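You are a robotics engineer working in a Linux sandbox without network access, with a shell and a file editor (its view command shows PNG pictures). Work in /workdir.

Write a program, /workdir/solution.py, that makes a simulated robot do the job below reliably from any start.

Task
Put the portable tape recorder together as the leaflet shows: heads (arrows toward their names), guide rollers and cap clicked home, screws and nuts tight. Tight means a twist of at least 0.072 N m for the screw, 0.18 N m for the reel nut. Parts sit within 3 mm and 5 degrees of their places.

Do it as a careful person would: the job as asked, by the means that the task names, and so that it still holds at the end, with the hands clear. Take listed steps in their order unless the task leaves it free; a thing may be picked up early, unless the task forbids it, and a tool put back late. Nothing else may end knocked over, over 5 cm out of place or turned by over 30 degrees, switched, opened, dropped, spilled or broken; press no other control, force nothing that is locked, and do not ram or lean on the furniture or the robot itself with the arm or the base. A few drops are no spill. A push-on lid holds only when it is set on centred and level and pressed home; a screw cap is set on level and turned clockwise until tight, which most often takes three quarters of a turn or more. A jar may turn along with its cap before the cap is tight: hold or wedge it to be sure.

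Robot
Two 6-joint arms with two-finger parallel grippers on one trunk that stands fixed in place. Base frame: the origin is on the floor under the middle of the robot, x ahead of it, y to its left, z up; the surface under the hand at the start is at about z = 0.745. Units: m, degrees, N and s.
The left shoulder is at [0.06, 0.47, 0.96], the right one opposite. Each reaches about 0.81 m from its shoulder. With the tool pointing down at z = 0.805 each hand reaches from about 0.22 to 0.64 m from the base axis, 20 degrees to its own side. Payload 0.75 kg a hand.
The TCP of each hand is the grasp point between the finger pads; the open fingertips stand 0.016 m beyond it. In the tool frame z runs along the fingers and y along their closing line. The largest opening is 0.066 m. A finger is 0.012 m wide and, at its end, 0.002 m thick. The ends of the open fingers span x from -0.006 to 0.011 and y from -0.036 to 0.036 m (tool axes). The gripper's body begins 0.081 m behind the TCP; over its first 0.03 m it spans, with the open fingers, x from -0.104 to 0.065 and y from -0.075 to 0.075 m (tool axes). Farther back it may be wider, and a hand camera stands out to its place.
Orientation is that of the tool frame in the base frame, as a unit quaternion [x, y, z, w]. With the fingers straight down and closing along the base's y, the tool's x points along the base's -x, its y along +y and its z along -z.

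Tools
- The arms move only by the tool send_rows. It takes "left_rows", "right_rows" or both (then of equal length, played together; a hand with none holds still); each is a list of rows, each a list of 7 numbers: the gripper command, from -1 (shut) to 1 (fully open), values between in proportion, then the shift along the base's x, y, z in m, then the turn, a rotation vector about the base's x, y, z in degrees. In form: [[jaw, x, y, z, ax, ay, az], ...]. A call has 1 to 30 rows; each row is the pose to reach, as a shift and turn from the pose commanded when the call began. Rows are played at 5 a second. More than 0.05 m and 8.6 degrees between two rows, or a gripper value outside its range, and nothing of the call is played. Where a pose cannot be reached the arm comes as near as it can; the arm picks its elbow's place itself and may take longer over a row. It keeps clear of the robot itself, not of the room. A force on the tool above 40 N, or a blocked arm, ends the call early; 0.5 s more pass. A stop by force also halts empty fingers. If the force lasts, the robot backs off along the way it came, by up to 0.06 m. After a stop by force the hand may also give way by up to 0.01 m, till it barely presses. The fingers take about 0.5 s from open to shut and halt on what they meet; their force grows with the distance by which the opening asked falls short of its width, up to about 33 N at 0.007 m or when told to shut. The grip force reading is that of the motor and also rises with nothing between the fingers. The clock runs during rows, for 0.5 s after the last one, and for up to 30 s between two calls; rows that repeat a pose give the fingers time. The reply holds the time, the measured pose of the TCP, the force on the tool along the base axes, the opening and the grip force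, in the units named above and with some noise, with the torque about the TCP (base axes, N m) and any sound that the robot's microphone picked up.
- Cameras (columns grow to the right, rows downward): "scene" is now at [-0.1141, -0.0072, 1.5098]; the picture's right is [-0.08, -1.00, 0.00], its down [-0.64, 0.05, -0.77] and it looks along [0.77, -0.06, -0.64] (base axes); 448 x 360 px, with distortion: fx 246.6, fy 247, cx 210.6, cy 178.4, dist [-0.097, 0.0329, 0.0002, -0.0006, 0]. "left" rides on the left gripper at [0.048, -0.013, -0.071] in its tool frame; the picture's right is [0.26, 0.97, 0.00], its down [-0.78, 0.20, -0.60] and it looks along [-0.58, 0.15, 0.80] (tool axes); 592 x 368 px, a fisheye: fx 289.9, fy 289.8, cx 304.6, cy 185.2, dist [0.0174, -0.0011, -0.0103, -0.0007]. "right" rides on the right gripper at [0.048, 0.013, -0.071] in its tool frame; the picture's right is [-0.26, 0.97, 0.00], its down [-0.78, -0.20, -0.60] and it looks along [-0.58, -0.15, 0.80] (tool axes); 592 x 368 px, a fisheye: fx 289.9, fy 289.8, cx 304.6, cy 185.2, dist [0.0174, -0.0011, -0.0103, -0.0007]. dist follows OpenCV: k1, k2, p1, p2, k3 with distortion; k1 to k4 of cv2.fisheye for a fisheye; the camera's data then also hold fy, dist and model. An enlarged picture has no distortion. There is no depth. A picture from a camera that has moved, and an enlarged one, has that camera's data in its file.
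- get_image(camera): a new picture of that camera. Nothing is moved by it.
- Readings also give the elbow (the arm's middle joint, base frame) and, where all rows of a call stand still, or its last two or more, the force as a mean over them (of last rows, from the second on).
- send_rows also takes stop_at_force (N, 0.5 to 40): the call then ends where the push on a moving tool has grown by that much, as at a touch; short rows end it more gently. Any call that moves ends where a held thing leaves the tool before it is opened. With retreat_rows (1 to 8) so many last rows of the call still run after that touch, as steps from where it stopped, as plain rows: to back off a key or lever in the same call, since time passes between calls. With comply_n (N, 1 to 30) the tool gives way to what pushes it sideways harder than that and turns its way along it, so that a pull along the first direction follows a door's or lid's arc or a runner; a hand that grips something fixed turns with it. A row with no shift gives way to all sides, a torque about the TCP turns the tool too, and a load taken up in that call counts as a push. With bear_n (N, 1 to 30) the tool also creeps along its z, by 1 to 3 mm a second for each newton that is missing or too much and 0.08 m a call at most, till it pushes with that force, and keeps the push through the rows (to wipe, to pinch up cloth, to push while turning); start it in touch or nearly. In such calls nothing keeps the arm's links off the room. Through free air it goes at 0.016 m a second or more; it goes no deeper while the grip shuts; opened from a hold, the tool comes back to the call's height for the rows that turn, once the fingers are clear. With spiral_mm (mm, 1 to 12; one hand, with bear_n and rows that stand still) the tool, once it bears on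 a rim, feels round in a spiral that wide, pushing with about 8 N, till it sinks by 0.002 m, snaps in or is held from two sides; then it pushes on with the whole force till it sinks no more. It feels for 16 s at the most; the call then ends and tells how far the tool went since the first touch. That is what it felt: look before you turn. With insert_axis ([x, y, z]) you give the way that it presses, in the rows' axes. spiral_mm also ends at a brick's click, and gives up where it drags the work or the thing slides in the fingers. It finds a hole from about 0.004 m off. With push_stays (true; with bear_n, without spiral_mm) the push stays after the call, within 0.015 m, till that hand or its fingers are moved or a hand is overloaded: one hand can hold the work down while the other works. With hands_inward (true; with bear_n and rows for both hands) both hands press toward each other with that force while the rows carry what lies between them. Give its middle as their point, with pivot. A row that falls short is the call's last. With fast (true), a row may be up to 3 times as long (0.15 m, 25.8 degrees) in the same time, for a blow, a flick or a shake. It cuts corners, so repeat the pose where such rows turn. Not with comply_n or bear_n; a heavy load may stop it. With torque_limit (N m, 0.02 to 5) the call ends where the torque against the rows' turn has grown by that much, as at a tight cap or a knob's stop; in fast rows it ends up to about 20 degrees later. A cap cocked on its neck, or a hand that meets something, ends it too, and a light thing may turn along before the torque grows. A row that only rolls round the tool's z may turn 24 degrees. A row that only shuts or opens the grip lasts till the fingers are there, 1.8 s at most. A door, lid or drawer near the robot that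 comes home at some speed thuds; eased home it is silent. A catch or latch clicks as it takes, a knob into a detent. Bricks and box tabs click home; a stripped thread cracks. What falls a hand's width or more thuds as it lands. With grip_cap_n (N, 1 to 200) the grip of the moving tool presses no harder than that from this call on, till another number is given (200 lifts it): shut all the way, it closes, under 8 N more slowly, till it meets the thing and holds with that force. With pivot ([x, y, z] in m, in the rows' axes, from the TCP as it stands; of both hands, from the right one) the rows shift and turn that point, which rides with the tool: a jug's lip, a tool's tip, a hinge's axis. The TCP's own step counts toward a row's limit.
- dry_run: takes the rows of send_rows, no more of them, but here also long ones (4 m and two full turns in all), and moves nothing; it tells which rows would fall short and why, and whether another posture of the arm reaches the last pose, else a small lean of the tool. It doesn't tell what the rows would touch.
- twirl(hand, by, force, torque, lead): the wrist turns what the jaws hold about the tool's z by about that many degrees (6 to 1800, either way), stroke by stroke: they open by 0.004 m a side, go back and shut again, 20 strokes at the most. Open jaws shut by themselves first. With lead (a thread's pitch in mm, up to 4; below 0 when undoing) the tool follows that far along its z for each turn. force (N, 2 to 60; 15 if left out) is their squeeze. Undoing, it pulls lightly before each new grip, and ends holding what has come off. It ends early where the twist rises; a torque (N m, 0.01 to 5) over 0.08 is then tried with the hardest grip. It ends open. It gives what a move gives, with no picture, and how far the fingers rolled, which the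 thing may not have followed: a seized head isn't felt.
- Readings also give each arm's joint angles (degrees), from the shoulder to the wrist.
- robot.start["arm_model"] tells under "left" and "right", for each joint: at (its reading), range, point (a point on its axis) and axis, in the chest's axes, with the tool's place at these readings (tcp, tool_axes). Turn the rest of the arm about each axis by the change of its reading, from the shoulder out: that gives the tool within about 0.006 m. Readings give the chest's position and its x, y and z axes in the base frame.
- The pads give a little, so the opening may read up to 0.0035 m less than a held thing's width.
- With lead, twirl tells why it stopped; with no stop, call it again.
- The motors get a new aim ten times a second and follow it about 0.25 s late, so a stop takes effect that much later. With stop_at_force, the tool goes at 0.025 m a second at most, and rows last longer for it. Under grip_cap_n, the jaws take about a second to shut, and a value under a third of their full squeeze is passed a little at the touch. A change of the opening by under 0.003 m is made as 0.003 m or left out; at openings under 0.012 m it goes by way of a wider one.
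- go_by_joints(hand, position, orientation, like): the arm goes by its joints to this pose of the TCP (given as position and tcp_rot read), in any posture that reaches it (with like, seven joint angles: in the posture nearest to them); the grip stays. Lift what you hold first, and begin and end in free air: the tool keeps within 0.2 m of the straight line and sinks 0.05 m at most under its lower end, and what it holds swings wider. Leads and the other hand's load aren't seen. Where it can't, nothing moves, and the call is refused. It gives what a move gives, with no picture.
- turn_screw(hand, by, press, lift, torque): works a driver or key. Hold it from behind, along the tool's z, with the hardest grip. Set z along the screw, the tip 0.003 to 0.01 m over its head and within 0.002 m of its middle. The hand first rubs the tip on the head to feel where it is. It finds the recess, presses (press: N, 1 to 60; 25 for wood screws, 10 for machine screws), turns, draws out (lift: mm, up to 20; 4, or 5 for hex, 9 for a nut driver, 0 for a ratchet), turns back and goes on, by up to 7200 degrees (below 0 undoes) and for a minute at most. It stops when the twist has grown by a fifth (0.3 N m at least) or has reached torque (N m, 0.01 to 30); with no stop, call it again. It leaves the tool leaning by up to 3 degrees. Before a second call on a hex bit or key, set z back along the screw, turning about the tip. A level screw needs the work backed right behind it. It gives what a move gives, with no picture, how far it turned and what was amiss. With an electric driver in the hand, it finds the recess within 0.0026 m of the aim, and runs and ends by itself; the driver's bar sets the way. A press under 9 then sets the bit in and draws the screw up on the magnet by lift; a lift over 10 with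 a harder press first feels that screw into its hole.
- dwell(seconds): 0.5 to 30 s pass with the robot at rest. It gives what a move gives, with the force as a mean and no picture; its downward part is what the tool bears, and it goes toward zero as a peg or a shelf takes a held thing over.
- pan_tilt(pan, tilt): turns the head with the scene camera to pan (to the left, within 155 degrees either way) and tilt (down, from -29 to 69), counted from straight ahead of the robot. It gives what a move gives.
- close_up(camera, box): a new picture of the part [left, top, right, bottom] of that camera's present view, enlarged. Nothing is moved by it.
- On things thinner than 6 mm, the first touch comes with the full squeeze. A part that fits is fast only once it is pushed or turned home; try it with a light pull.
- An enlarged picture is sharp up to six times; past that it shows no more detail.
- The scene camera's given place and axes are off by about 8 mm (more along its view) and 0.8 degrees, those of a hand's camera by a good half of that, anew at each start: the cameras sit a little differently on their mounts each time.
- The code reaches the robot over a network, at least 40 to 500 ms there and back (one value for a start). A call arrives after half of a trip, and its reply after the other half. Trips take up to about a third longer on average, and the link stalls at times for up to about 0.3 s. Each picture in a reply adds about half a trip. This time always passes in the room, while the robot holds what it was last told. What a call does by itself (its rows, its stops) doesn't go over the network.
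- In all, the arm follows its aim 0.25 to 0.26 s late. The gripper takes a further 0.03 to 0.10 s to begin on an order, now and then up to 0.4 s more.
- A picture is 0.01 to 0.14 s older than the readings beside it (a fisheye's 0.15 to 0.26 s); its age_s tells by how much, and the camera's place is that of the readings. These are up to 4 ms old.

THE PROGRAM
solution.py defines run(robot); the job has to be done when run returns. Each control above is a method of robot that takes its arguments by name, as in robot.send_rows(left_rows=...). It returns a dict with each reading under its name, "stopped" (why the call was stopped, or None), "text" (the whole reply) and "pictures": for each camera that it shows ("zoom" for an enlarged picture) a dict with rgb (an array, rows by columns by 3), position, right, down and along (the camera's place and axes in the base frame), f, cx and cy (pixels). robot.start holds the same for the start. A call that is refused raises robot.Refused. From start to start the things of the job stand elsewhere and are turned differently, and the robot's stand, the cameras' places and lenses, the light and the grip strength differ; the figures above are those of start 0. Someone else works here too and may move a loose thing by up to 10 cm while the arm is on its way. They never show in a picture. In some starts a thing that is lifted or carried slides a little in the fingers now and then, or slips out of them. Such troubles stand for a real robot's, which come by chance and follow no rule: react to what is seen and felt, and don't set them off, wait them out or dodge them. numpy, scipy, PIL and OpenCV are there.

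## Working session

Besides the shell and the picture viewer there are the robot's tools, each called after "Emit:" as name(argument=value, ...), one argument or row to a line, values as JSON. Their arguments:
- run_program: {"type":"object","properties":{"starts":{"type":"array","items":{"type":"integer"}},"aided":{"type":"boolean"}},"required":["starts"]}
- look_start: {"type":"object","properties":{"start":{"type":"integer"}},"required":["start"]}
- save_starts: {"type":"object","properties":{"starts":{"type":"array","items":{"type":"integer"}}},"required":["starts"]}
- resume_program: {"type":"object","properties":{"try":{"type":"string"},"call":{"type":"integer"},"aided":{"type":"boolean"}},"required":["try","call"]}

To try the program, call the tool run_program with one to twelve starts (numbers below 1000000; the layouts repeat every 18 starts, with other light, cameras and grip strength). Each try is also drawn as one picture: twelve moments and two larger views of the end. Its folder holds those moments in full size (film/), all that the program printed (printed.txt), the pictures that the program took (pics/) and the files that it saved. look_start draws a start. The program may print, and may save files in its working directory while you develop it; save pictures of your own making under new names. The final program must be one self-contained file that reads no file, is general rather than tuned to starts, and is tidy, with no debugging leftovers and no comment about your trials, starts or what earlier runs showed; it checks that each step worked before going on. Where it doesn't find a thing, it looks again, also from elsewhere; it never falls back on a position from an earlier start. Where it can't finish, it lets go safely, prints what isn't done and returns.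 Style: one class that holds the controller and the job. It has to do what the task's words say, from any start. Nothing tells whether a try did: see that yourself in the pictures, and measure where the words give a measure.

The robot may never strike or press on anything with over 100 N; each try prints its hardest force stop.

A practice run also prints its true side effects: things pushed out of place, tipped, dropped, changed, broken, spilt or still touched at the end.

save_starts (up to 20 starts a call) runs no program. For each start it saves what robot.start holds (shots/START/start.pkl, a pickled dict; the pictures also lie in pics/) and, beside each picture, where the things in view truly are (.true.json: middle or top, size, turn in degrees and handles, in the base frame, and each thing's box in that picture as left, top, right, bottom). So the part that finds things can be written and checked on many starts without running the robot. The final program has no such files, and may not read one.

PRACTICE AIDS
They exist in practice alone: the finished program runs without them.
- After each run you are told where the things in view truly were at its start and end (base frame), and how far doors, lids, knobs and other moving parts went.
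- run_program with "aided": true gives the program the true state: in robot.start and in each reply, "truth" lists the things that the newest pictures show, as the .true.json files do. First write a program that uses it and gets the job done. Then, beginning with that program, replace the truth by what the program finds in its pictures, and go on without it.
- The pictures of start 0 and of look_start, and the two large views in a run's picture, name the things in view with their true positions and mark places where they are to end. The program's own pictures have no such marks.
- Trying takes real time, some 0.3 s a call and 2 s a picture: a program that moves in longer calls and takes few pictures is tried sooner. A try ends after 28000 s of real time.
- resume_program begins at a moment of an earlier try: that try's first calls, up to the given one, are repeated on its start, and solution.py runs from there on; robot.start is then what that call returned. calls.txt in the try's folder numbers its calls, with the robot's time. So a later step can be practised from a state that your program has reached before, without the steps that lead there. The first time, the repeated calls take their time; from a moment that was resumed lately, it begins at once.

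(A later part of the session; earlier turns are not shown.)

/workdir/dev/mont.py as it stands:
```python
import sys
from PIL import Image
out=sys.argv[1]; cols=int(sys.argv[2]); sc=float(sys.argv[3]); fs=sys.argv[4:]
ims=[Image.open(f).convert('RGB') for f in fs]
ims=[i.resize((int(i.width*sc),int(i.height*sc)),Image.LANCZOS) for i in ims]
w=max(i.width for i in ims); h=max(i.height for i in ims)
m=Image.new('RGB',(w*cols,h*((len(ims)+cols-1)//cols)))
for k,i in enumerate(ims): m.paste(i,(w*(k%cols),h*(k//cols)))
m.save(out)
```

```bash
cd /workdir; cat runs/008_start18/log.txt | tail -12 | cut -c1-500; cat dev/vis.py; cat dev/ba.py; cat dev/t_rec.py; ls runs/008_start0 runs/008_start0/pics runs/008_start36/pics
```

```text
press [ 400. -420.  751.] [ 398.  -419.9  761.2] dq [0.06, -1.74, 0.06, -0.11, 2.01, -0.08] [-10.6, -2.8, 33.0] 
press [ 400. -420.  744.] [ 398.4 -420.8  761. ] dq [0.01, -2.94, 0.22, -0.5, 2.85, -0.82] [-10.6, -1.9, 32.0] stopped in row 1 (right hand): the force on the tool passed its limit at 52 N (the readings are from after the stop); the commanded pose is now the measured one
hover [ 600. -140.  870.] [ 597.5 -142.2  862.4] dq [-0.05, 0.56, 0.11, 0.06, 0.51, -0.02] [0.7, 0.6, 1.6] 
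press [ 600. -140.  863.] [ 598.1 -141.6  855.8] dq [-0.02, 0.66, -0.15, 0.02, 0.59, -0.02] [0.1, 0.2, 1.9] 
press [ 600. -140.  856.] [ 597.7 -141.7  848.5] dq [-0.02, 0.67, -0.16, 0.05, 0.72, 0.01] [0.7, -0.2, 1.8] 
press [ 600. -140.  849.] [ 598.  -141.8  842. ] dq [-0.02, 0.66, -0.18, 0.01, 0.65, 0.0] [1.8, -0.9, 2.0] 
press [ 600. -140.  842.] [ 598.1 -141.5  836.3] dq [-0.03, 0.62, -0.36, 0.08, 0.85, -0.05] [0.5, 0.6, 2.3] 
press [ 600. -140.  835.] [ 598.9 -141.3  833.3] dq [-0.05, 0.22, -0.32, 0.08, 0.82, -0.03] [-1.0, -0.5, 4.5] 
press [ 600. -140.  828.] [ 600.4 -140.1  833.1] dq [-0.06, -0.21, -0.66, 0.09, 0.99, -0.04] [-7.1, -4.5, 11.5] 
press [ 600. -140.  821.] [ 602.5 -138.8  833.1] dq [-0.03, -0.74, -0.83, 0.02, 0.92, -0.09] [-9.2, -6.5, 16.7] 
press [ 600. -140.  814.] [ 604.6 -137.6  833. ] dq [-0.03, -1.23, -1.06, 0.06, 0.91, -0.1] [-12.7, -8.4, 19.8] 
press [ 600. -140.  807.] [ 606.7 -136.3  833.1] dq [-0.06, -1.77, -1.24, 0.07, 0.85, -0.16] [-12.2, -6.4, 23.7] 
import numpy as np, cv2
from scipy.spatial.transform import Rotation
MM=1e-3
def rot(v): return cv2.Rodrigues(np.asarray(v,float))[0]
def rotvec(R): return Rotation.from_matrix(R).as_rotvec()
def frame(R=np.eye(3),p=(0,0,0)):
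    T=np.eye(4);T[:3,:3]=R;T[:3,3]=p;return T
def inv(T): return frame(T[:3,:3].T,-T[:3,:3].T@T[:3,3])
def carry(T,p): return np.asarray(p)@T[:3,:3].T+T[:3,3]
def unit(v): v=np.asarray(v,float); return v/np.maximum(np.linalg.norm(v,axis=-1,keepdims=True),1e-12)
def disc(r,x=0,y=0,n=None):
    n=n or int(np.clip(12*np.sqrt(r),20,96));a=np.arange(n)*2*np.pi/n
    return np.c_[x+r*np.cos(a),y+r*np.sin(a)]
def oblong(x0,x1,y0,y1): return np.array([[x0,y0],[x1,y0],[x1,y1],[x0,y1]],float)
def level(xy,z): return np.c_[xy,np.full(len(xy),float(z))]
def solid(lo,hi,rims=(1,1),sides=1,hides=True):
    """Convex body between two rings (mm). Edge rows: ends a, b, normals of both faces, weight, sharp."""
    lo,hi=np.asarray(lo,float)*MM,np.asarray(hi,float)*MM
    nlo,nhi=np.roll(lo,-1,0),np.roll(hi,-1,0);mid=(lo.mean(0)+hi.mean(0))/2
    side=unit(np.cross(nlo-lo+nhi-hi,hi-lo+nhi-nlo));side*=np.sign(((lo+nhi)/2-mid)[:,None]@side[:,:,None])[:,0]
    caps=[]
    for ring in (lo,hi):
        n=unit(np.cross(ring-ring.mean(0),np.roll(ring,-1,0)-ring.mean(0)).sum(0));caps.append(n*np.sign(n@(ring.mean(0)-mid)))
    one=np.ones((len(lo),1));before=np.roll(side,1,0)
    edges=np.vstack([np.c_[lo,nlo,side,one*caps[0],one*rims[0],one],np.c_[hi,nhi,side,one*caps[1],one*rims[1],one],
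                     np.c_[lo,hi,side,before,one*sides,(side*before).sum(1)<.8]])
    normals=np.vstack([side,caps]);planes=np.c_[normals,(np.vstack([lo,hi])@normals.T).max(0)]
    return [(edges[edges[:,12]>0],planes if hides else None,np.vstack([lo,hi]))]
def prism(xy,z0,z1,**k): return solid(level(xy,z0),level(xy,z1),**k)
def drum(r,z0,z1,x=0,y=0,top=None,**k):
    n=len(disc(r));return solid(level(disc(r,x,y),z0),level(disc(top or r,x,y,n),z1),**k)
def mark(xy,z,w=1,up=1,closed=True):
    a=level(xy,z)*MM;b=np.roll(a,-1,0);one=np.ones((len(a),1));n=one*[0,0,up]
    e=np.c_[a,b,n,n,one*w,one]
    return [(e if closed else e[:-1],None,a)]
def placed(model,T):
    out=[];R=T[:3,:3]
    for e,pl,v in model:
        e=np.c_[carry(T,e[:,:3]),carry(T,e[:,3:6]),e[:,6:9]@R.T,e[:,9:12]@R.T,e[:,12:]]
        if pl is not None: n=pl[:,:3]@R.T;pl=np.c_[n,pl[:,3]+n@T[:3,3]]
        out.append((e,pl,carry(T,v)))
    return out
def hidden(points,eye,model,slack=1.5e-4):
    out=np.zeros(len(points),bool);d=points-eye;dist=np.linalg.norm(d,axis=1)
    for _,pl,v in model:
        if pl is None: continue
        c=v.mean(0)-eye;along=d@c/dist
        near=np.flatnonzero(~out&(c@c-along**2<((v-v.mean(0))**2).sum(1).max()))
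        if not len(near): continue
        den=d[near]@pl[:,:3].T;den[np.abs(den)<1e-12]=1e-12;t=(pl[:,3]-slack-pl[:,:3]@eye)/den
        out[near]=np.maximum(np.where(den<0,t,0).max(1),0)<np.minimum(np.where(den>0,t,1).min(1),1)
    return out
def project(pic,P):
    return P[...,:2]/np.maximum(P[...,2:],1e-3)*pic['f']+(pic['cx'],pic['cy'])
def outline(pic,model,T,screens=(),step=5,most=500):
    """Visible edge points of a model at pose T in the camera frame: points, tangents (model frame), weights."""
    e=np.vstack([m[0] for m in model]);eye=inv(T)[:3,3];to=eye-e[:,:3]
    f1,f2=(to*e[:,6:9]).sum(1)>0,(to*e[:,9:12]).sum(1)>0
    e=e[np.where(e[:,13]>0,f1|f2,f1!=f2)]
    d=e[:,3:6]-e[:,:3];ln=np.linalg.norm(d,axis=1)
    cuts=np.ceil(ln/.004).astype(int).clip(1);i=np.repeat(np.arange(len(e)),cuts);k=np.arange(len(i))-np.repeat(np.cumsum(cuts)-cuts,cuts)
    d=(d/cuts[:,None])[i];a=e[i,:3]+d*k[:,None];w=e[i,12]
    A,B=carry(T,a),carry(T,a+d);ua,ub=project(pic,A),project(pic,B);h,wd=pic['rgb'].shape[:2];um=(ua+ub)/2
    px=np.linalg.norm(ub-ua,axis=1)*((A[:,2]>.015)&(B[:,2]>.015)&(um>-20).all(1)&(um<(wd+20,h+20)).all(1))
    run=np.cumsum(px)
    if not len(run) or run[-1]<step: return np.zeros((0,3)),np.zeros((0,3)),np.zeros(0)
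    step=max(step,run[-1]/most);s=np.arange(step/2,run[-1],step);j=np.searchsorted(run,s)
    p=a[j]+d[j]*(1-(run[j]-s)/px[j])[:,None];P=carry(T,p);u=project(pic,P)
    ok=(u>3).all(1)&(u<(wd-4,h-4)).all(1)
    ok[ok]=~hidden(p[ok],eye,model)
    if len(screens): ok[ok]=~hidden(P[ok],np.zeros(3),screens)
    return p[ok],unit(d[j][ok]),w[j][ok]
def tones(pic):
    if 'tone' not in pic:
        im=np.sqrt(pic['rgb'].astype(np.float32)+6)*12
        pic['tone']=cv2.GaussianBlur(im,(0,0),.8)
    return pic['tone']
def normals(pic,T,p,t):
    P=carry(T,p);u=project(pic,P);d=unit(project(pic,P+1e-4*t@T[:3,:3].T)-u)
    return P,u,np.c_[-d[:,1],d[:,0]]
def probe(pic,u,n,reach):
    """Edge peaks along each normal: offsets (px) and strengths (0..1) of the best few."""
    s=np.arange(-reach-2,reach+3,dtype=np.float32);t=np.c_[n[:,1],-n[:,0]];im=tones(pic);prof=[]
    for k in (-2,0,2):
        g=((u+k*t)[:,None]+s[None,:,None]*n[:,None]).astype(np.float32)
        prof.append(cv2.remap(im,g[...,0],g[...,1],cv2.INTER_LINEAR,borderMode=cv2.BORDER_REPLICATE))
    mean=sum(prof)/3;g=np.sqrt(((mean[:,2:]-mean[:,:-2])**2).mean(2))/2
    skew=np.sqrt(((prof[2]-prof[0])[:,2:-2]**2).mean(2))/4
    a,b,c=g[:,:-2],g[:,1:-1],g[:,2:]
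    off=s[2:-2]+.5*(a-c)/np.minimum(a-2*b+c,-1e-6)
    v=np.maximum(b-1.5*skew-.4,0)*((b>a)&(b>=c));v=v/(v+2.)
    top=np.argsort(-v,1)[:,:6]
    return np.take_along_axis(off.clip(-reach-1,reach+1),top,1),np.take_along_axis(v,top,1)
def nudged(T,x):
    """Pose T shifted and turned in its own frame."""
    return T@frame(rot(x[3:]),x[:3])
def apart(T0,T):
    D=inv(T0)@T;return np.r_[D[:3,3],rotvec(D[:3,:3])]
def slopes(pic,T,p,P,n):
    g=np.c_[n,-(n*P[:,:2]).sum(1)/P[:,2]]*(pic['f']/P[:,2:])@T[:3,:3]
    return np.c_[g,np.cross(p,g)]
def refine(pic,model,T,prior,info,screens=(),reaches=(10,4),step=5):
    """Pull the model's edges onto the picture's; prior pose with information matrix info."""
    H=np.zeros((6,6));score=0.;count=0
    for reach in reaches:
        p,t,w=outline(pic,model,T,screens,step)
        if len(p)<8: return T,0.,H,0
        P,u,n=normals(pic,T,p,t);off,v=probe(pic,u,n,reach);J=slopes(pic,T,p,P,n);x=np.zeros(6);x0=apart(T,prior)
        for sigma in np.geomspace(reach*.6,max(reach*.15,.8),7):
            r=off-(J@x)[:,None];like=v*np.exp(-.5*(r/sigma)**2);k=like.argmax(1)[:,None]
            r=np.take_along_axis(r,k,1)[:,0];like=np.take_along_axis(like,k,1)[:,0]
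            ww=w*like/(like+.15)/max(sigma,1.5)**2*.5;H=J.T@(J*ww[:,None])
            x=x+np.linalg.solve(H+info,J.T@(ww*r)+info@(x0-x))
        T=nudged(T,x);like=(np.minimum(v/.4,1)*np.exp(-.5*((off-(J@x)[:,None])/1.3)**2)).max(1)
        score=float(w@like/w.sum());count=len(p)
    return T,score,H,count
def chamfer(pic,shrink):
    """For eight directions, the distance (px of the picture) to the nearest edge of that direction."""
    key=('chamfer',shrink)
    if key not in pic:
        im=tones(pic)
        if shrink>1: im=cv2.resize(im,None,fx=1/shrink,fy=1/shrink,interpolation=cv2.INTER_AREA)
        gx,gy=cv2.Sobel(im,cv2.CV_32F,1,0),cv2.Sobel(im,cv2.CV_32F,0,1)
        k=(gx*gx+gy*gy).argmax(2)[...,None];gx,gy=np.take_along_axis(gx,k,2)[...,0],np.take_along_axis(gy,k,2)[...,0]
        edge=cv2.Canny((gx*4).astype(np.int16),(gy*4).astype(np.int16),45,90,L2gradient=True)>0
        ang=np.arctan2(gy,gx)%np.pi*8/np.pi
        pic[key]=np.stack([cv2.distanceTransform((~(edge&(np.abs((ang-b+4)%8-4)<.9))).astype(np.uint8),cv2.DIST_L2,3) for b in range(8)])*shrink
    return pic[key]
def seek(pic,model,T,cov,screens=(),tries=4000,keep=4,shrink=2):
    """The likeliest poses round T (covariance cov in its own frame), by matching edge directions."""
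    p,t,w=outline(pic,model,T,screens,4,160)
    if len(p)<8: return [T]
    maps=chamfer(pic,shrink);P,u,n=normals(pic,T,p,t);b=np.round(np.arctan2(n[:,1],n[:,0])%np.pi*8/np.pi).astype(int)%8
    rng=np.random.default_rng(0);L=np.linalg.cholesky(cov+1e-14*np.eye(6));h,wd=maps.shape[1:]
    J=np.stack([slopes(pic,T,p,P,np.tile(a,(len(p),1)))@L for a in np.eye(2)],1)
    sv,V=np.linalg.eigh(np.einsum('nia,nib->ab',J,J)/len(p));L=L@V;px=np.sqrt(np.maximum(sv,1e-9))
    def cost(z,cap):
        x=z@L.T;R=T[:3,:3]@Rotation.from_rotvec(x[:,3:]).as_matrix()
        Q=(p.astype(np.float32)@R.transpose(0,2,1).astype(np.float32))+(x[:,:3]@T[:3,:3].T+T[:3,3])[:,None].astype(np.float32)
        g=((project(pic,Q)+.5)/shrink).astype(np.int32);inside=(g>=0).all(2)&(g[...,0]<wd)&(g[...,1]<h)
        d=np.where(inside,np.minimum(maps[b,g[...,1].clip(0,h-1),g[...,0].clip(0,wd-1)]/cap,1),.8)
        return d@w/w.sum()+.004*(z*z).sum(1)
    size=np.sqrt(((u-u.mean(0))**2).sum(1).mean());cap=float(np.clip(px.max()*.5,3,max(size*.3,4)))
    z=rng.standard_normal((tries,6))*np.where(px>cap*.7,1.3,.4);z[0]=0
    for count in (24,10,keep):
        c=cost(z,cap);best=[]
        for i in np.argsort(c)[:400]:
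            if all(np.linalg.norm((z[i]-q)*px)>cap*.7 for q in best): best.append(z[i])
            if len(best)==count: break
        if count==keep: break
        z=np.repeat(best,60,0);jog=rng.standard_normal(z.shape)*np.minimum(cap*.3/px,.7);jog[::60]=0;z=z+jog;cap=max(cap*.6,3)
    return [nudged(T,L@q) for q in best]
def fit(pic,model,T,cov,screens=(),search=True,**k):
    info=np.linalg.inv(cov+1e-12*np.eye(6));out=[]
    for S in (seek(pic,model,T,cov,screens,**k) if search else [T]):
        S,score,H,n=refine(pic,model,S,T,info,screens,(10,5));x=apart(T,S)
        out.append((score-.004*x@info@x,S))
    return refine(pic,model,max(out,key=lambda o:o[0])[1],T,info,screens,(4,3),4)
def spread(pos,ang): return np.diag(np.r_[np.ones(3)*pos*MM,np.radians(np.ones(3)*ang)]**2)
def cam_frame(pic):
    R=np.array([pic['right'],pic['down'],pic['along']]).T;U,_,V=np.linalg.svd(R);return frame(U@V,pic['position'])
def draw(pic,items,im=None):
    im=pic['rgb'].copy() if im is None else im
    for model,T,col,scr in items:
        p,t,w=outline(pic,model,T,scr,4,2000)
        for u in project(pic,carry(T,p)): cv2.circle(im,tuple(np.round(u*16).astype(int).tolist()),12,col,-1,cv2.LINE_AA,4)
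    return im
from base import *; from vis import *
from scipy.optimize import least_squares
np.set_printoptions(precision=2,suppress=True,linewidth=200)
def shifted(cov,T):
    """cov given in frame A; T = pose of A in B; returns cov in B"""
    R,p=T[:3,:3],T[:3,3];A=np.zeros((6,6));A[:3,:3]=A[3:,3:]=R;A[:3,3:]=np.cross(p,R.T).T;return A@cov@A.T
def tool_of(l):
    h=l['cam'];r=l['r'];return frame(Ro.from_quat(r[h+'_tcp_rot']).as_matrix(),r[h+'_position'])
def bundle(build,D,free,views,rounds=3,reach=5,sig=3.,pose_sd=(20,8)):
    """views: dict(pic,T,screens,arg); build(D,arg)->model"""
    D0=dict(D)
    for it in range(rounds):
        obs=[]
        for v in views:
            m=build(D,v.get('arg'));e=np.vstack([x[0] for x in m])
            p,t,w=outline(v['pic'],m,v['T'],v.get('screens',()),3,1200)
            P,u,n=normals(v['pic'],v['T'],p,t);off,s=probe(v['pic'],u,n,reach)
            like=s*np.exp(-.5*(off/(reach*.5))**2);k=like.argmax(1);i=np.arange(len(k));ok=like[i,k]>.15
            d=e[:,3:6]-e[:,:3];f=(((p[:,None]-e[:,:3])*d).sum(2)/(d*d).sum(1).clip(1e-16)).clip(0,1)
            idx=np.linalg.norm(p[:,None]-e[:,:3]-f[...,None]*d,axis=2).argmin(1)
            obs.append((idx[ok],f[i,idx][ok],(u+n*off[i,k][:,None])[ok],n[ok]))
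        def rv(v,o,e,T):
            idx,f,q,n=o;p=e[idx,:3]+(e[idx,3:6]-e[idx,:3])*f[:,None];return ((project(v['pic'],carry(T,p))-q)*n).sum(1)
        groups=sorted({v.get('group',i) for i,v in enumerate(views)},key=str);gi=[groups.index(v.get('group',i)) for i,v in enumerate(views)]
        for gn in range(3):
            def E(D,cache={}): 
                c={};return [c.setdefault(str(v.get('arg')),None) if False else np.vstack([x[0] for x in build(D,v.get('arg'))]) if 'arg' in v or k==0 else None for k,v in enumerate(views)]
            def allr(D):
                es=E(D);es=[e if e is not None else es[0] for e in es];return es,np.concatenate([rv(v,o,e,v['T']) for v,o,e in zip(views,obs,es)])
            es,r=allr(D);N=len(free)+6*len(groups);J=np.zeros((len(r),N))
            for a,k in enumerate(free):
                r2=allr({**D,k:D[k]+1e-3})[1];J[:,a]=(r2-r)/1e-3
            s=0
            for v,o,e,g in zip(views,obs,es,gi):
                m=len(o[0])
                for a in range(6): J[s:s+m,len(free)+6*g+a]=(rv(v,o,e,nudged(v['T'],1e-6*np.eye(6)[a]))-r[s:s+m])/1e-6
                s+=m
            w=1/(1+(r/1.)**2);Pn=np.diag(np.r_[np.ones(len(free))/sig**2,np.tile(1/np.diag(spread(*pose_sd)),len(groups))])
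            H=J.T@(J*w[:,None])+Pn;x=-np.linalg.solve(H,J.T@(w*r)+Pn@np.r_[[D[k]-D0[k] for k in free],np.zeros(6*len(groups))])
            for a,k in enumerate(free): D[k]+=x[a]
            for v,g in zip(views,gi): v['T']=nudged(v['T'],x[len(free)+6*g:][:6])
        print('round',it,'n',len(r),'med',np.median(abs(r)))
    sd=np.sqrt(np.diag(np.linalg.inv(H)));print(', '.join(f'{k}={D[k]:.2f}({sd[a]:.2f})' for a,k in enumerate(free)))
    return D
def finger_model(D,w):
    m=[]
    for s in (1,-1):
        tip=[[D['x0'],s*(w/2+D['g0']),16],[D['x1'],s*(w/2+D['g0']),16],[D['x1'],s*(w/2+D['t']),16],[D['x0'],s*(w/2+D['t']),16]]
        back=[[D['x2'],s*(w/2+D['g']),-22],[D['x3'],s*(w/2+D['g']),-22],[D['x3'],s*(w/2+D['t2']),-22],[D['x2'],s*(w/2+D['t2']),-22]]
        m+=solid(tip,back,rims=(1,0))
    return m
def sheet(ims,cols,name='dev/m.png',size=None):
    if size: ims=[cv2.resize(i,size,interpolation=cv2.INTER_AREA) for i in ims]
    h=max(i.shape[0] for i in ims);w=max(i.shape[1] for i in ims);M=np.zeros((h*((len(ims)+cols-1)//cols),w*cols,3),np.uint8)
    for k,i in enumerate(ims): M[h*(k//cols):,w*(k%cols):][:i.shape[0],:i.shape[1]]=i
    cv2.imwrite(name,M[...,::-1])
import sys; sys.path.insert(0,'dev')
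from ba import *
import time
FD,FT=pickle.load(open('dev/fing.pkl','rb'))
def screens(h,w):
    m=[]
    for s in (1,-1):
        tip=np.array([[-2.6,s*(w/2-.4),16.5],[8.4,s*(w/2-.4),16.5],[8.4,s*(w/2+2.2),16.5],[-2.6,s*(w/2+2.2),16.5]])
        back=np.array([[-16.2,s*(w/2+3.1),-22],[15.7,s*(w/2+3.1),-22],[15.7,s*(w/2+19),-22],[-16.2,s*(w/2+19),-22]])
        m+=solid(tip,tip+(back-tip)*1.9)
    return placed(m,FT[h])
D=dict(W=148.5,B=103.5,sx=73,sy=45,sr=4,sh=25,st=37,tr=3,gl=-128,gr=128,gy=-49,gh=17,pr=3,cx=85,cy=-56,ch=22,px=85,py=-81,ph=24,cr=3,
 x0=-92,x1=52,y0=-71,y1=-42,h=6,h1=-55,h2=-20,h3=15,hy=-57,hr=3.7,p1=-85,p2=45,poy=-57,por=6,poh=30,pir=2.5,l0=-72,l1=31,la=-37.5,lb=-3,ly0=-91.5,ly1=-82,kx=142,ky=97,kr=2.7,cf=1)
def build(D,arg=None):
    g=type('o',(),D)
    m=prism(oblong(-g.W,g.W,-g.B,g.B),-60,0,rims=(0,1),sides=0)
    def pin(r,z0,z1,x,y): return drum(r,z0,z1-g.cf,x,y,rims=(0,0))+solid(level(disc(r,x,y,24),z1-g.cf),level(disc(r-g.cf,x,y,24),z1),rims=(1,0),sides=1)
    for s in (1,-1):
        m+=drum(g.sr,0,g.sh,s*g.sx,g.sy,rims=(0,1))+pin(g.tr,g.sh,g.st,s*g.sx,g.sy)
        for t in (1,-1): m+=mark(disc(g.kr,s*g.kx,t*g.ky,20),0)
    m+=pin(g.pr,0,g.gh,g.gl,g.gy)+pin(g.pr,0,g.gh,g.gr,g.gy)+pin(g.cr,0,g.ch,g.cx,g.cy)+pin(g.cr,0,g.ph,g.px,g.py)
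    m+=prism(oblong(g.x0,g.x1,g.y0,g.y1),0,g.h)
    for x in g.h1,g.h2,g.h3: m+=mark(disc(g.hr,x,g.hy,24),g.h)
    for x in g.p1,g.p2: m+=drum(g.por,g.h,g.poh,x,g.poy,rims=(0,1))+mark(disc(g.pir,x,g.poy,20),g.poh)
    m+=mark(oblong(g.l0,g.l1,g.ly0,g.ly1),0)+mark([[g.la,g.ly0],[g.la,g.ly1]],0,closed=False)+mark([[g.lb,g.ly0],[g.lb,g.ly1]],0,closed=False)
    return m
import vis
_d=vis.disc
def disc2(r,x=0,y=0,n=None): return _d(r,x,y,n or 24)
vis.disc=disc2
if __name__=='__main__':
  Rw=frame(Rz(np.radians(-91)),[0.585+.0055,-0.114,0.812])
  views=[]
  for run,h,ids in (('007_start36','right',range(14)),('007_start54','left',range(3))):
    L=pickle.load(open(f'runs/{run}/log.pkl','rb'))
    for i in ids:
        l=L[i];tool=tool_of(l);T0=FT[h]@inv(tool)@Rw;scr=screens(h,66);t0=time.time()
        T,sc,H,n=fit(l['pic'],build(D),T0,shifted(spread(5,3),inv(Rw)@tool),scr,keep=6)
        e=apart(tool,Rw@inv(T)@FT[h]);print(h,i,round(sc,2),n,e[:3]*1000,np.degrees(e[3:]),round(time.time()-t0,2))
        views.append(dict(pic=l['pic'],T=T,screens=scr,l=l,sc=sc))
  sheet([draw(v['pic'],[(build(D),v['T'],(255,0,0),v['screens'])]) for v in views],6,size=(330,330))
  pickle.dump(views,open('dev/recviews.pkl','wb'))
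runs/008_start0:
calls.txt
film
film.png
log.pkl
log.txt
pics
printed.txt
solution.py

runs/008_start0/pics:
000_left.json
000_left.png
000_right.json
000_right.png
000_scene.json
000_scene.png
002_zoom.json
002_zoom.png
005_zoom.json
005_zoom.png
010_zoom.json
010_zoom.png
015_zoom.json
015_zoom.png
020_zoom.json
020_zoom.png
024_zoom.json
024_zoom.png
029_zoom.json
029_zoom.png
034_zoom.json
034_zoom.png
039_zoom.json
039_zoom.png
043_zoom.json
043_zoom.png
048_zoom.json
048_zoom.png
053_zoom.json
053_zoom.png
058_zoom.json
058_zoom.png
063_zoom.json
063_zoom.png
068_zoom.json
068_zoom.png

runs/008_start36/pics:
000_left.json
000_left.png
000_right.json
000_right.png
000_scene.json
000_scene.png
026_scene.json
026_scene.png
```

View /workdir/runs/008_start36/film.png

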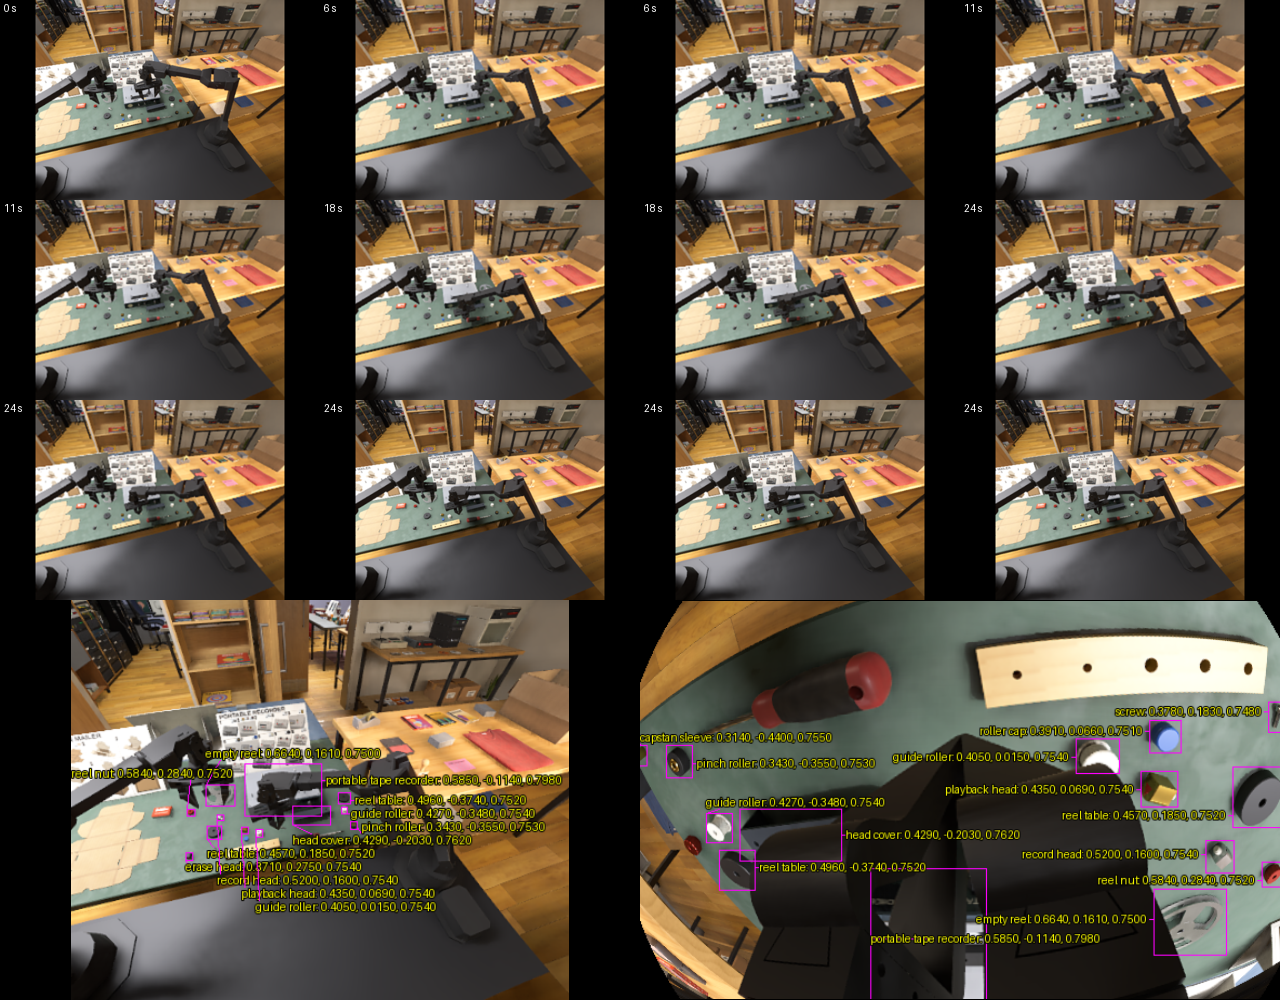

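```bash
cd /workdir; python3 dev/mont.py dev/m.png 4 0.66 runs/008_start0/pics/0{05,10,15,20,24,29,34,39,43,48,53,58,63,68}_zoom.png; cat runs/008_start0/calls.txt | cut -c1-220 | grep -i -n "stop" ; cat runs/008_start0/printed.txt | tail -20
```

```text
(no output)
```

View /workdir/dev/m.png

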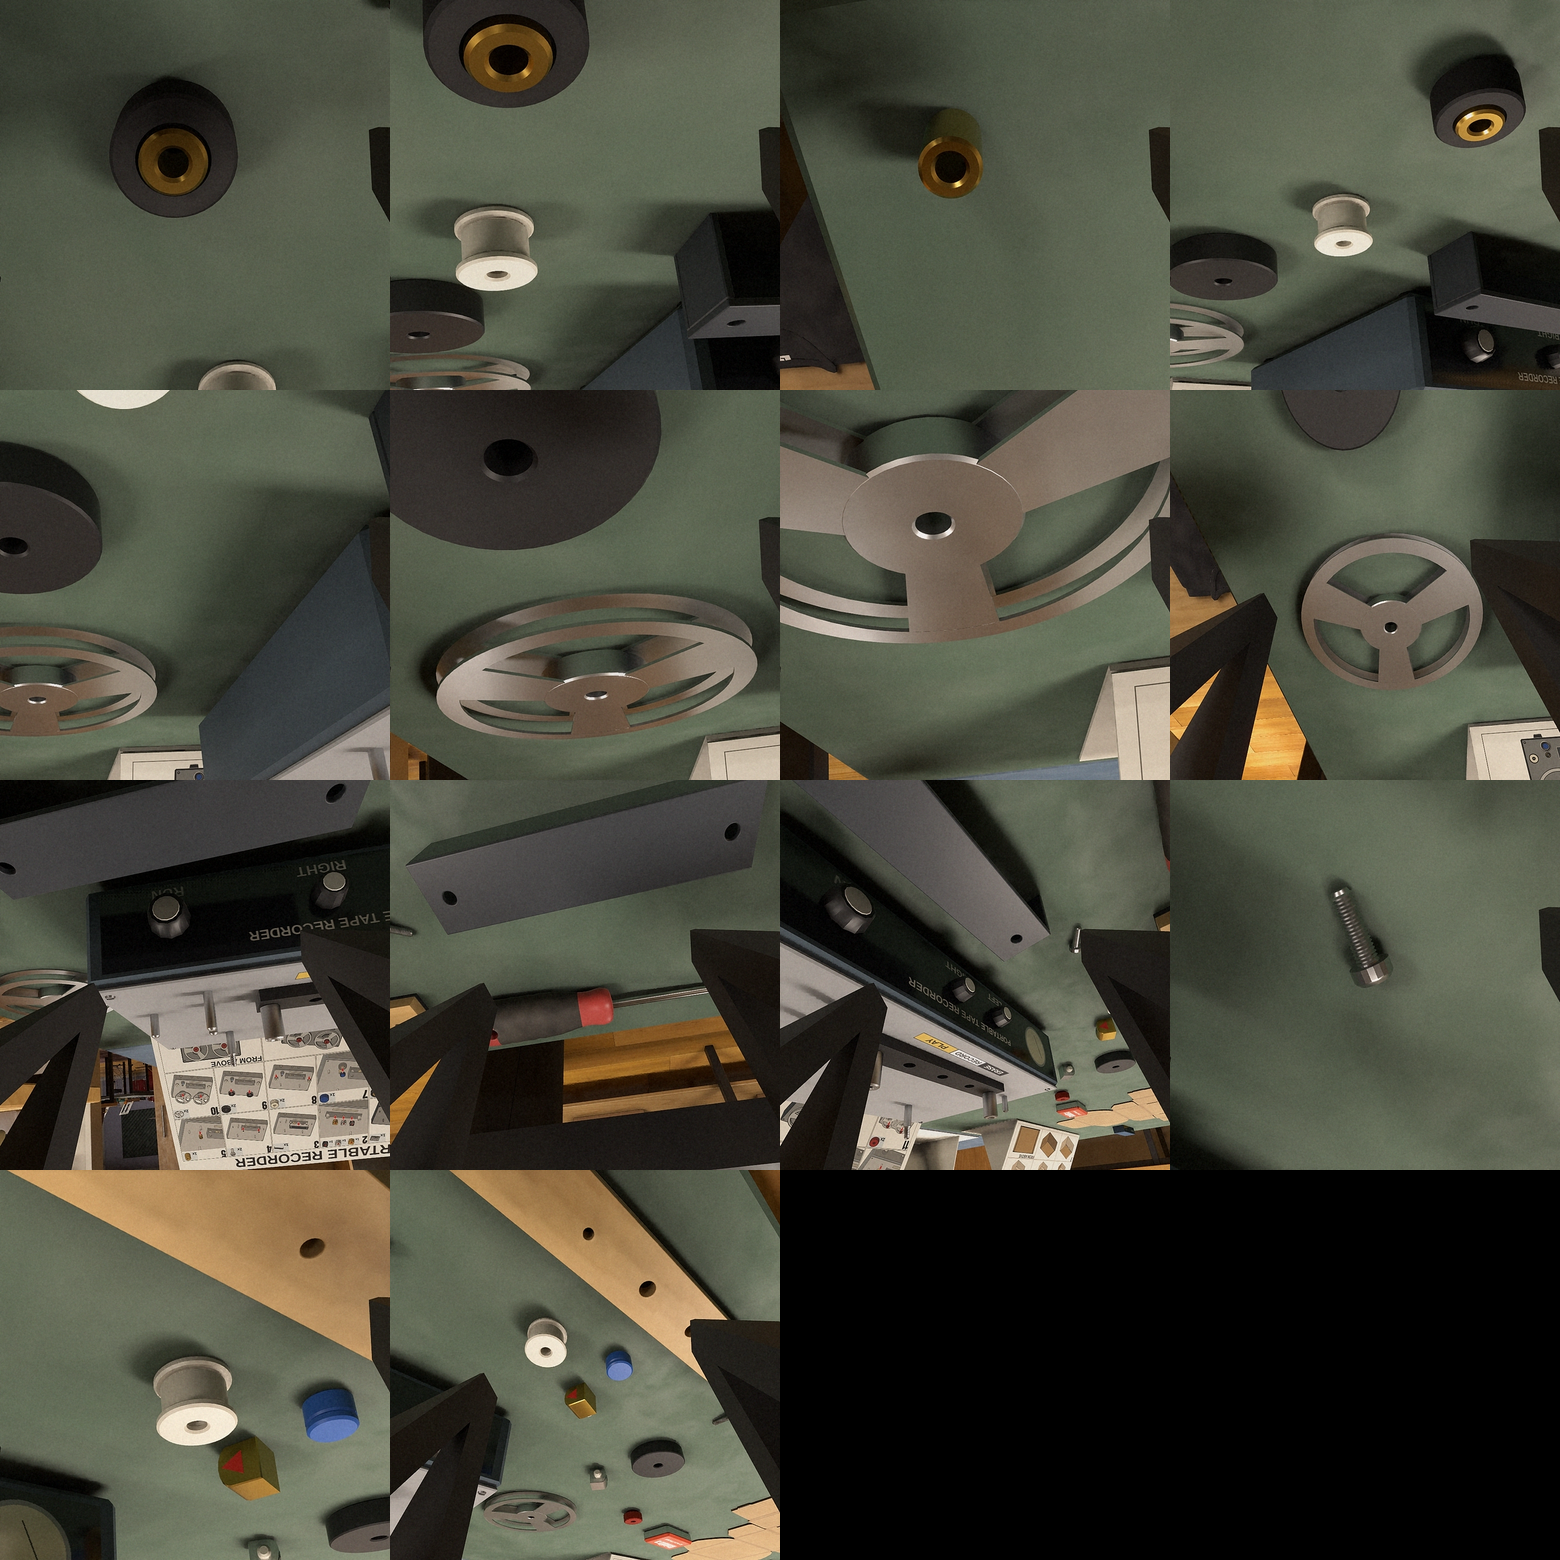

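```bash
cd /workdir; cat runs/008_start0/calls.txt | cut -c1-200 | head -80; python3 dev/mont.py dev/m.png 2 2 runs/008_start36/pics/000_scene.png runs/008_start36/pics/026_scene.png
```

```text
1 1.2 s go_by_joints
2 1.3 s close_up
3 3.4 s go_by_joints
4 4.6 s send_rows
5 4.7 s close_up
6 6.2 s send_rows
7 8.0 s go_by_joints
8 9.2 s send_rows
9 9.3 s close_up
10 10.9 s send_rows
11 12.6 s go_by_joints
12 13.8 s send_rows
13 13.9 s close_up
14 15.3 s send_rows
15 17.8 s go_by_joints
16 18.9 s send_rows
17 18.9 s close_up
18 20.4 s send_rows
19 21.8 s go_by_joints
20 22.6 s send_rows
21 22.7 s close_up
22 23.6 s send_rows
23 25.3 s go_by_joints
24 26.4 s send_rows
25 26.6 s close_up
26 28.0 s send_rows
27 31.8 s go_by_joints
28 33.0 s send_rows
29 33.1 s close_up
30 34.5 s send_rows
31 36.4 s go_by_joints
32 37.5 s send_rows
33 37.6 s close_up
34 39.1 s send_rows
35 41.0 s go_by_joints
36 42.2 s send_rows
37 42.3 s close_up
38 43.7 s send_rows
39 47.5 s go_by_joints
40 48.7 s send_rows
41 48.8 s close_up
42 50.2 s send_rows
43 52.4 s go_by_joints
44 53.5 s send_rows
45 53.6 s close_up
46 55.1 s send_rows
47 56.6 s go_by_joints
48 57.8 s send_rows
49 57.9 s close_up
50 59.3 s send_rows
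51 61.0 s go_by_joints
52 62.2 s send_rows
53 62.3 s close_up
54 63.7 s send_rows
55 65.1 s go_by_joints
56 66.3 s send_rows
57 66.4 s close_up
58 67.8 s send_rows
```

View /workdir/dev/m.png

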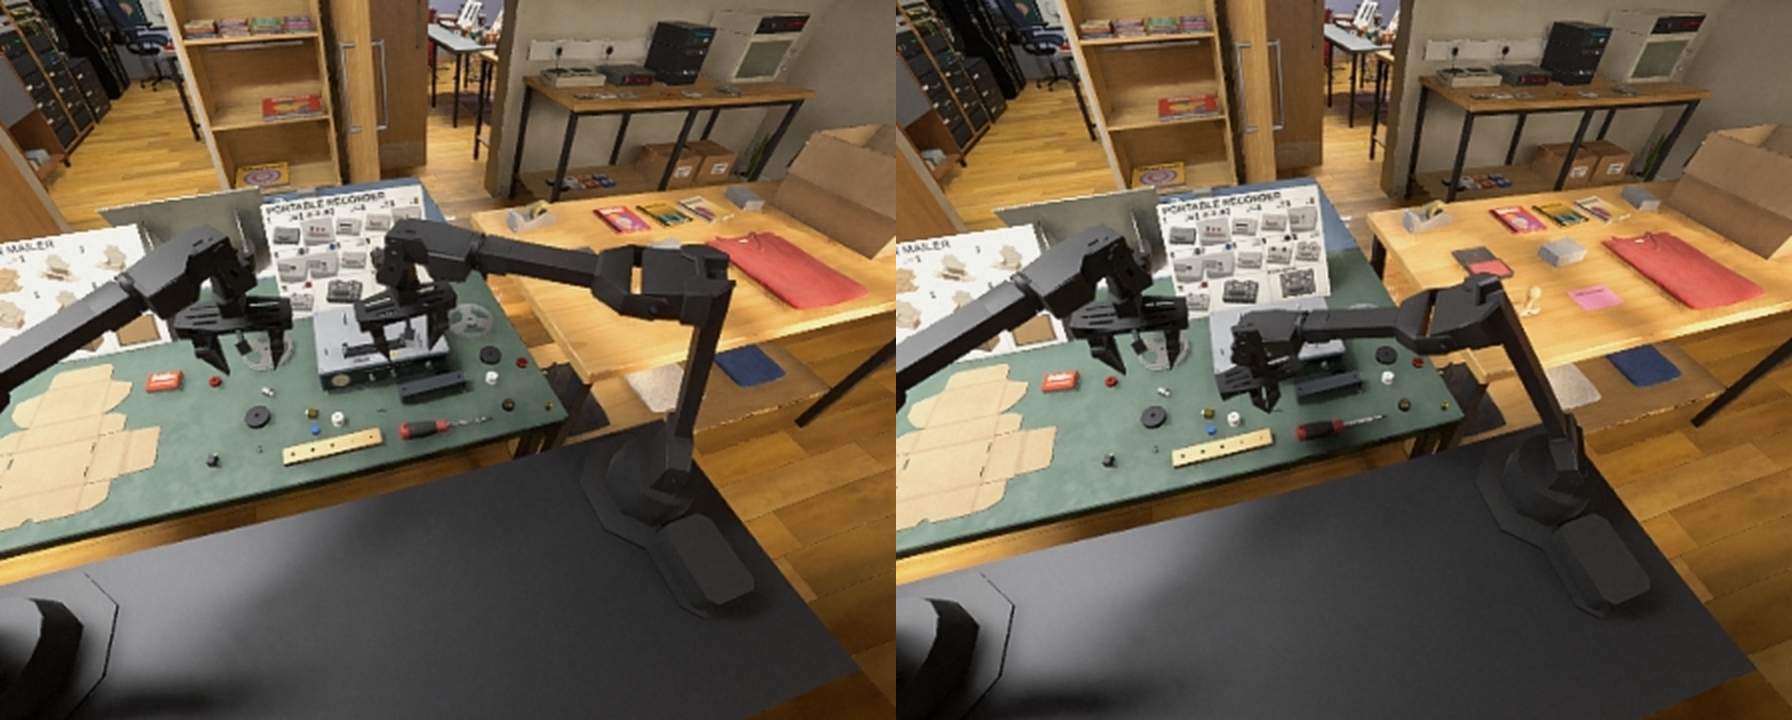

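```bash
cd /workdir
python3 - <<'E'
import json,glob,numpy as np,cv2
names=set()
M=np.full((3*400,6*330,3),255,np.uint8)
for s in range(18):
    th={}
    for f in glob.glob(f'shots/{s}/pics/*.true.json')+glob.glob(f'shots/{s}/*.true.json'):
        d=json.load(open(f))
        d=d if isinstance(d,list) else d.get('things',d)
        for t in d: th[(t['name'],tuple(t['centre']))]=t
    if s==0: print(list(th.values())[:2])
    im=np.full((400,330,3),255,np.uint8)
    def px(x,y): return (int(165-y*300),int(390-x*400*0.75-50))
    for sh in (.47,-.47):
        cv2.circle(im,px(.06,sh),180,(200,200,255),1);cv2.circle(im,px(.06,sh),222,(150,150,255),1)
    for (n,c),t in th.items():
        names.add(n)
        sz=t['size'];yaw=np.radians(t['yaw'])
        R=np.array([[np.cos(yaw),-np.sin(yaw)],[np.sin(yaw),np.cos(yaw)]])
        P=np.array([[-1,-1],[1,-1],[1,1],[-1,1]])*np.array(sz[:2])/2@R.T+c[:2]
        cv2.polylines(im,[np.array([px(*p) for p in P])],True,(0,0,0),1)
        cv2.putText(im,''.join(w[:2] for w in n.split())[:4],px(*c[:2]),0,.33,(200,0,0))
    cv2.putText(im,f'{s} n={len(th)}',(5,20),0,.6,(0,0,0))
    M[400*(s//6):,330*(s%6):][:400,:330]=im
    print(s,[(t['name'][:6],t['tilt'],t['centre'][2]) for t in th.values() if t.get('tilt',0)>3 and not(t['name']=='screw' and t['tilt']==81) and t['tilt']!=90])
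print(names)
cv2.imwrite('dev/m.png',M)
E
```

```text
[{'name': 'portable tape recorder', 'centre': [0.585, -0.114, 0.798], 'size': [0.3, 0.221, 0.106], 'yaw': -91.0, 'tilt': 0, 'foot_top_z': [0.745, 0.85], 'box': [-19, 66, 185, 269]}, {'name': 'head cover', 'centre': [0.429, -0.203, 0.762], 'size': [0.15, 0.033, 0.034], 'yaw': -88.0, 'tilt': 0, 'foot_top_z': [0.745, 0.779], 'box': [-17, 27, 74, 111]}]
0 []
1 []
2 []
3 []
4 []
5 []
6 []
7 []
8 []
9 []
10 []
11 []
12 []
13 []
14 [('erase ', 117, 0.759)]
15 [('playba', 115, 0.758)]
16 []
17 []
{'screw', 'erase head', 'roller cap', 'empty reel', 'head cover', 'portable tape recorder', 'guide roller', 'capstan sleeve', 'playback head', 'pinch roller', 'record head', 'reel nut', 'reel table'}
```

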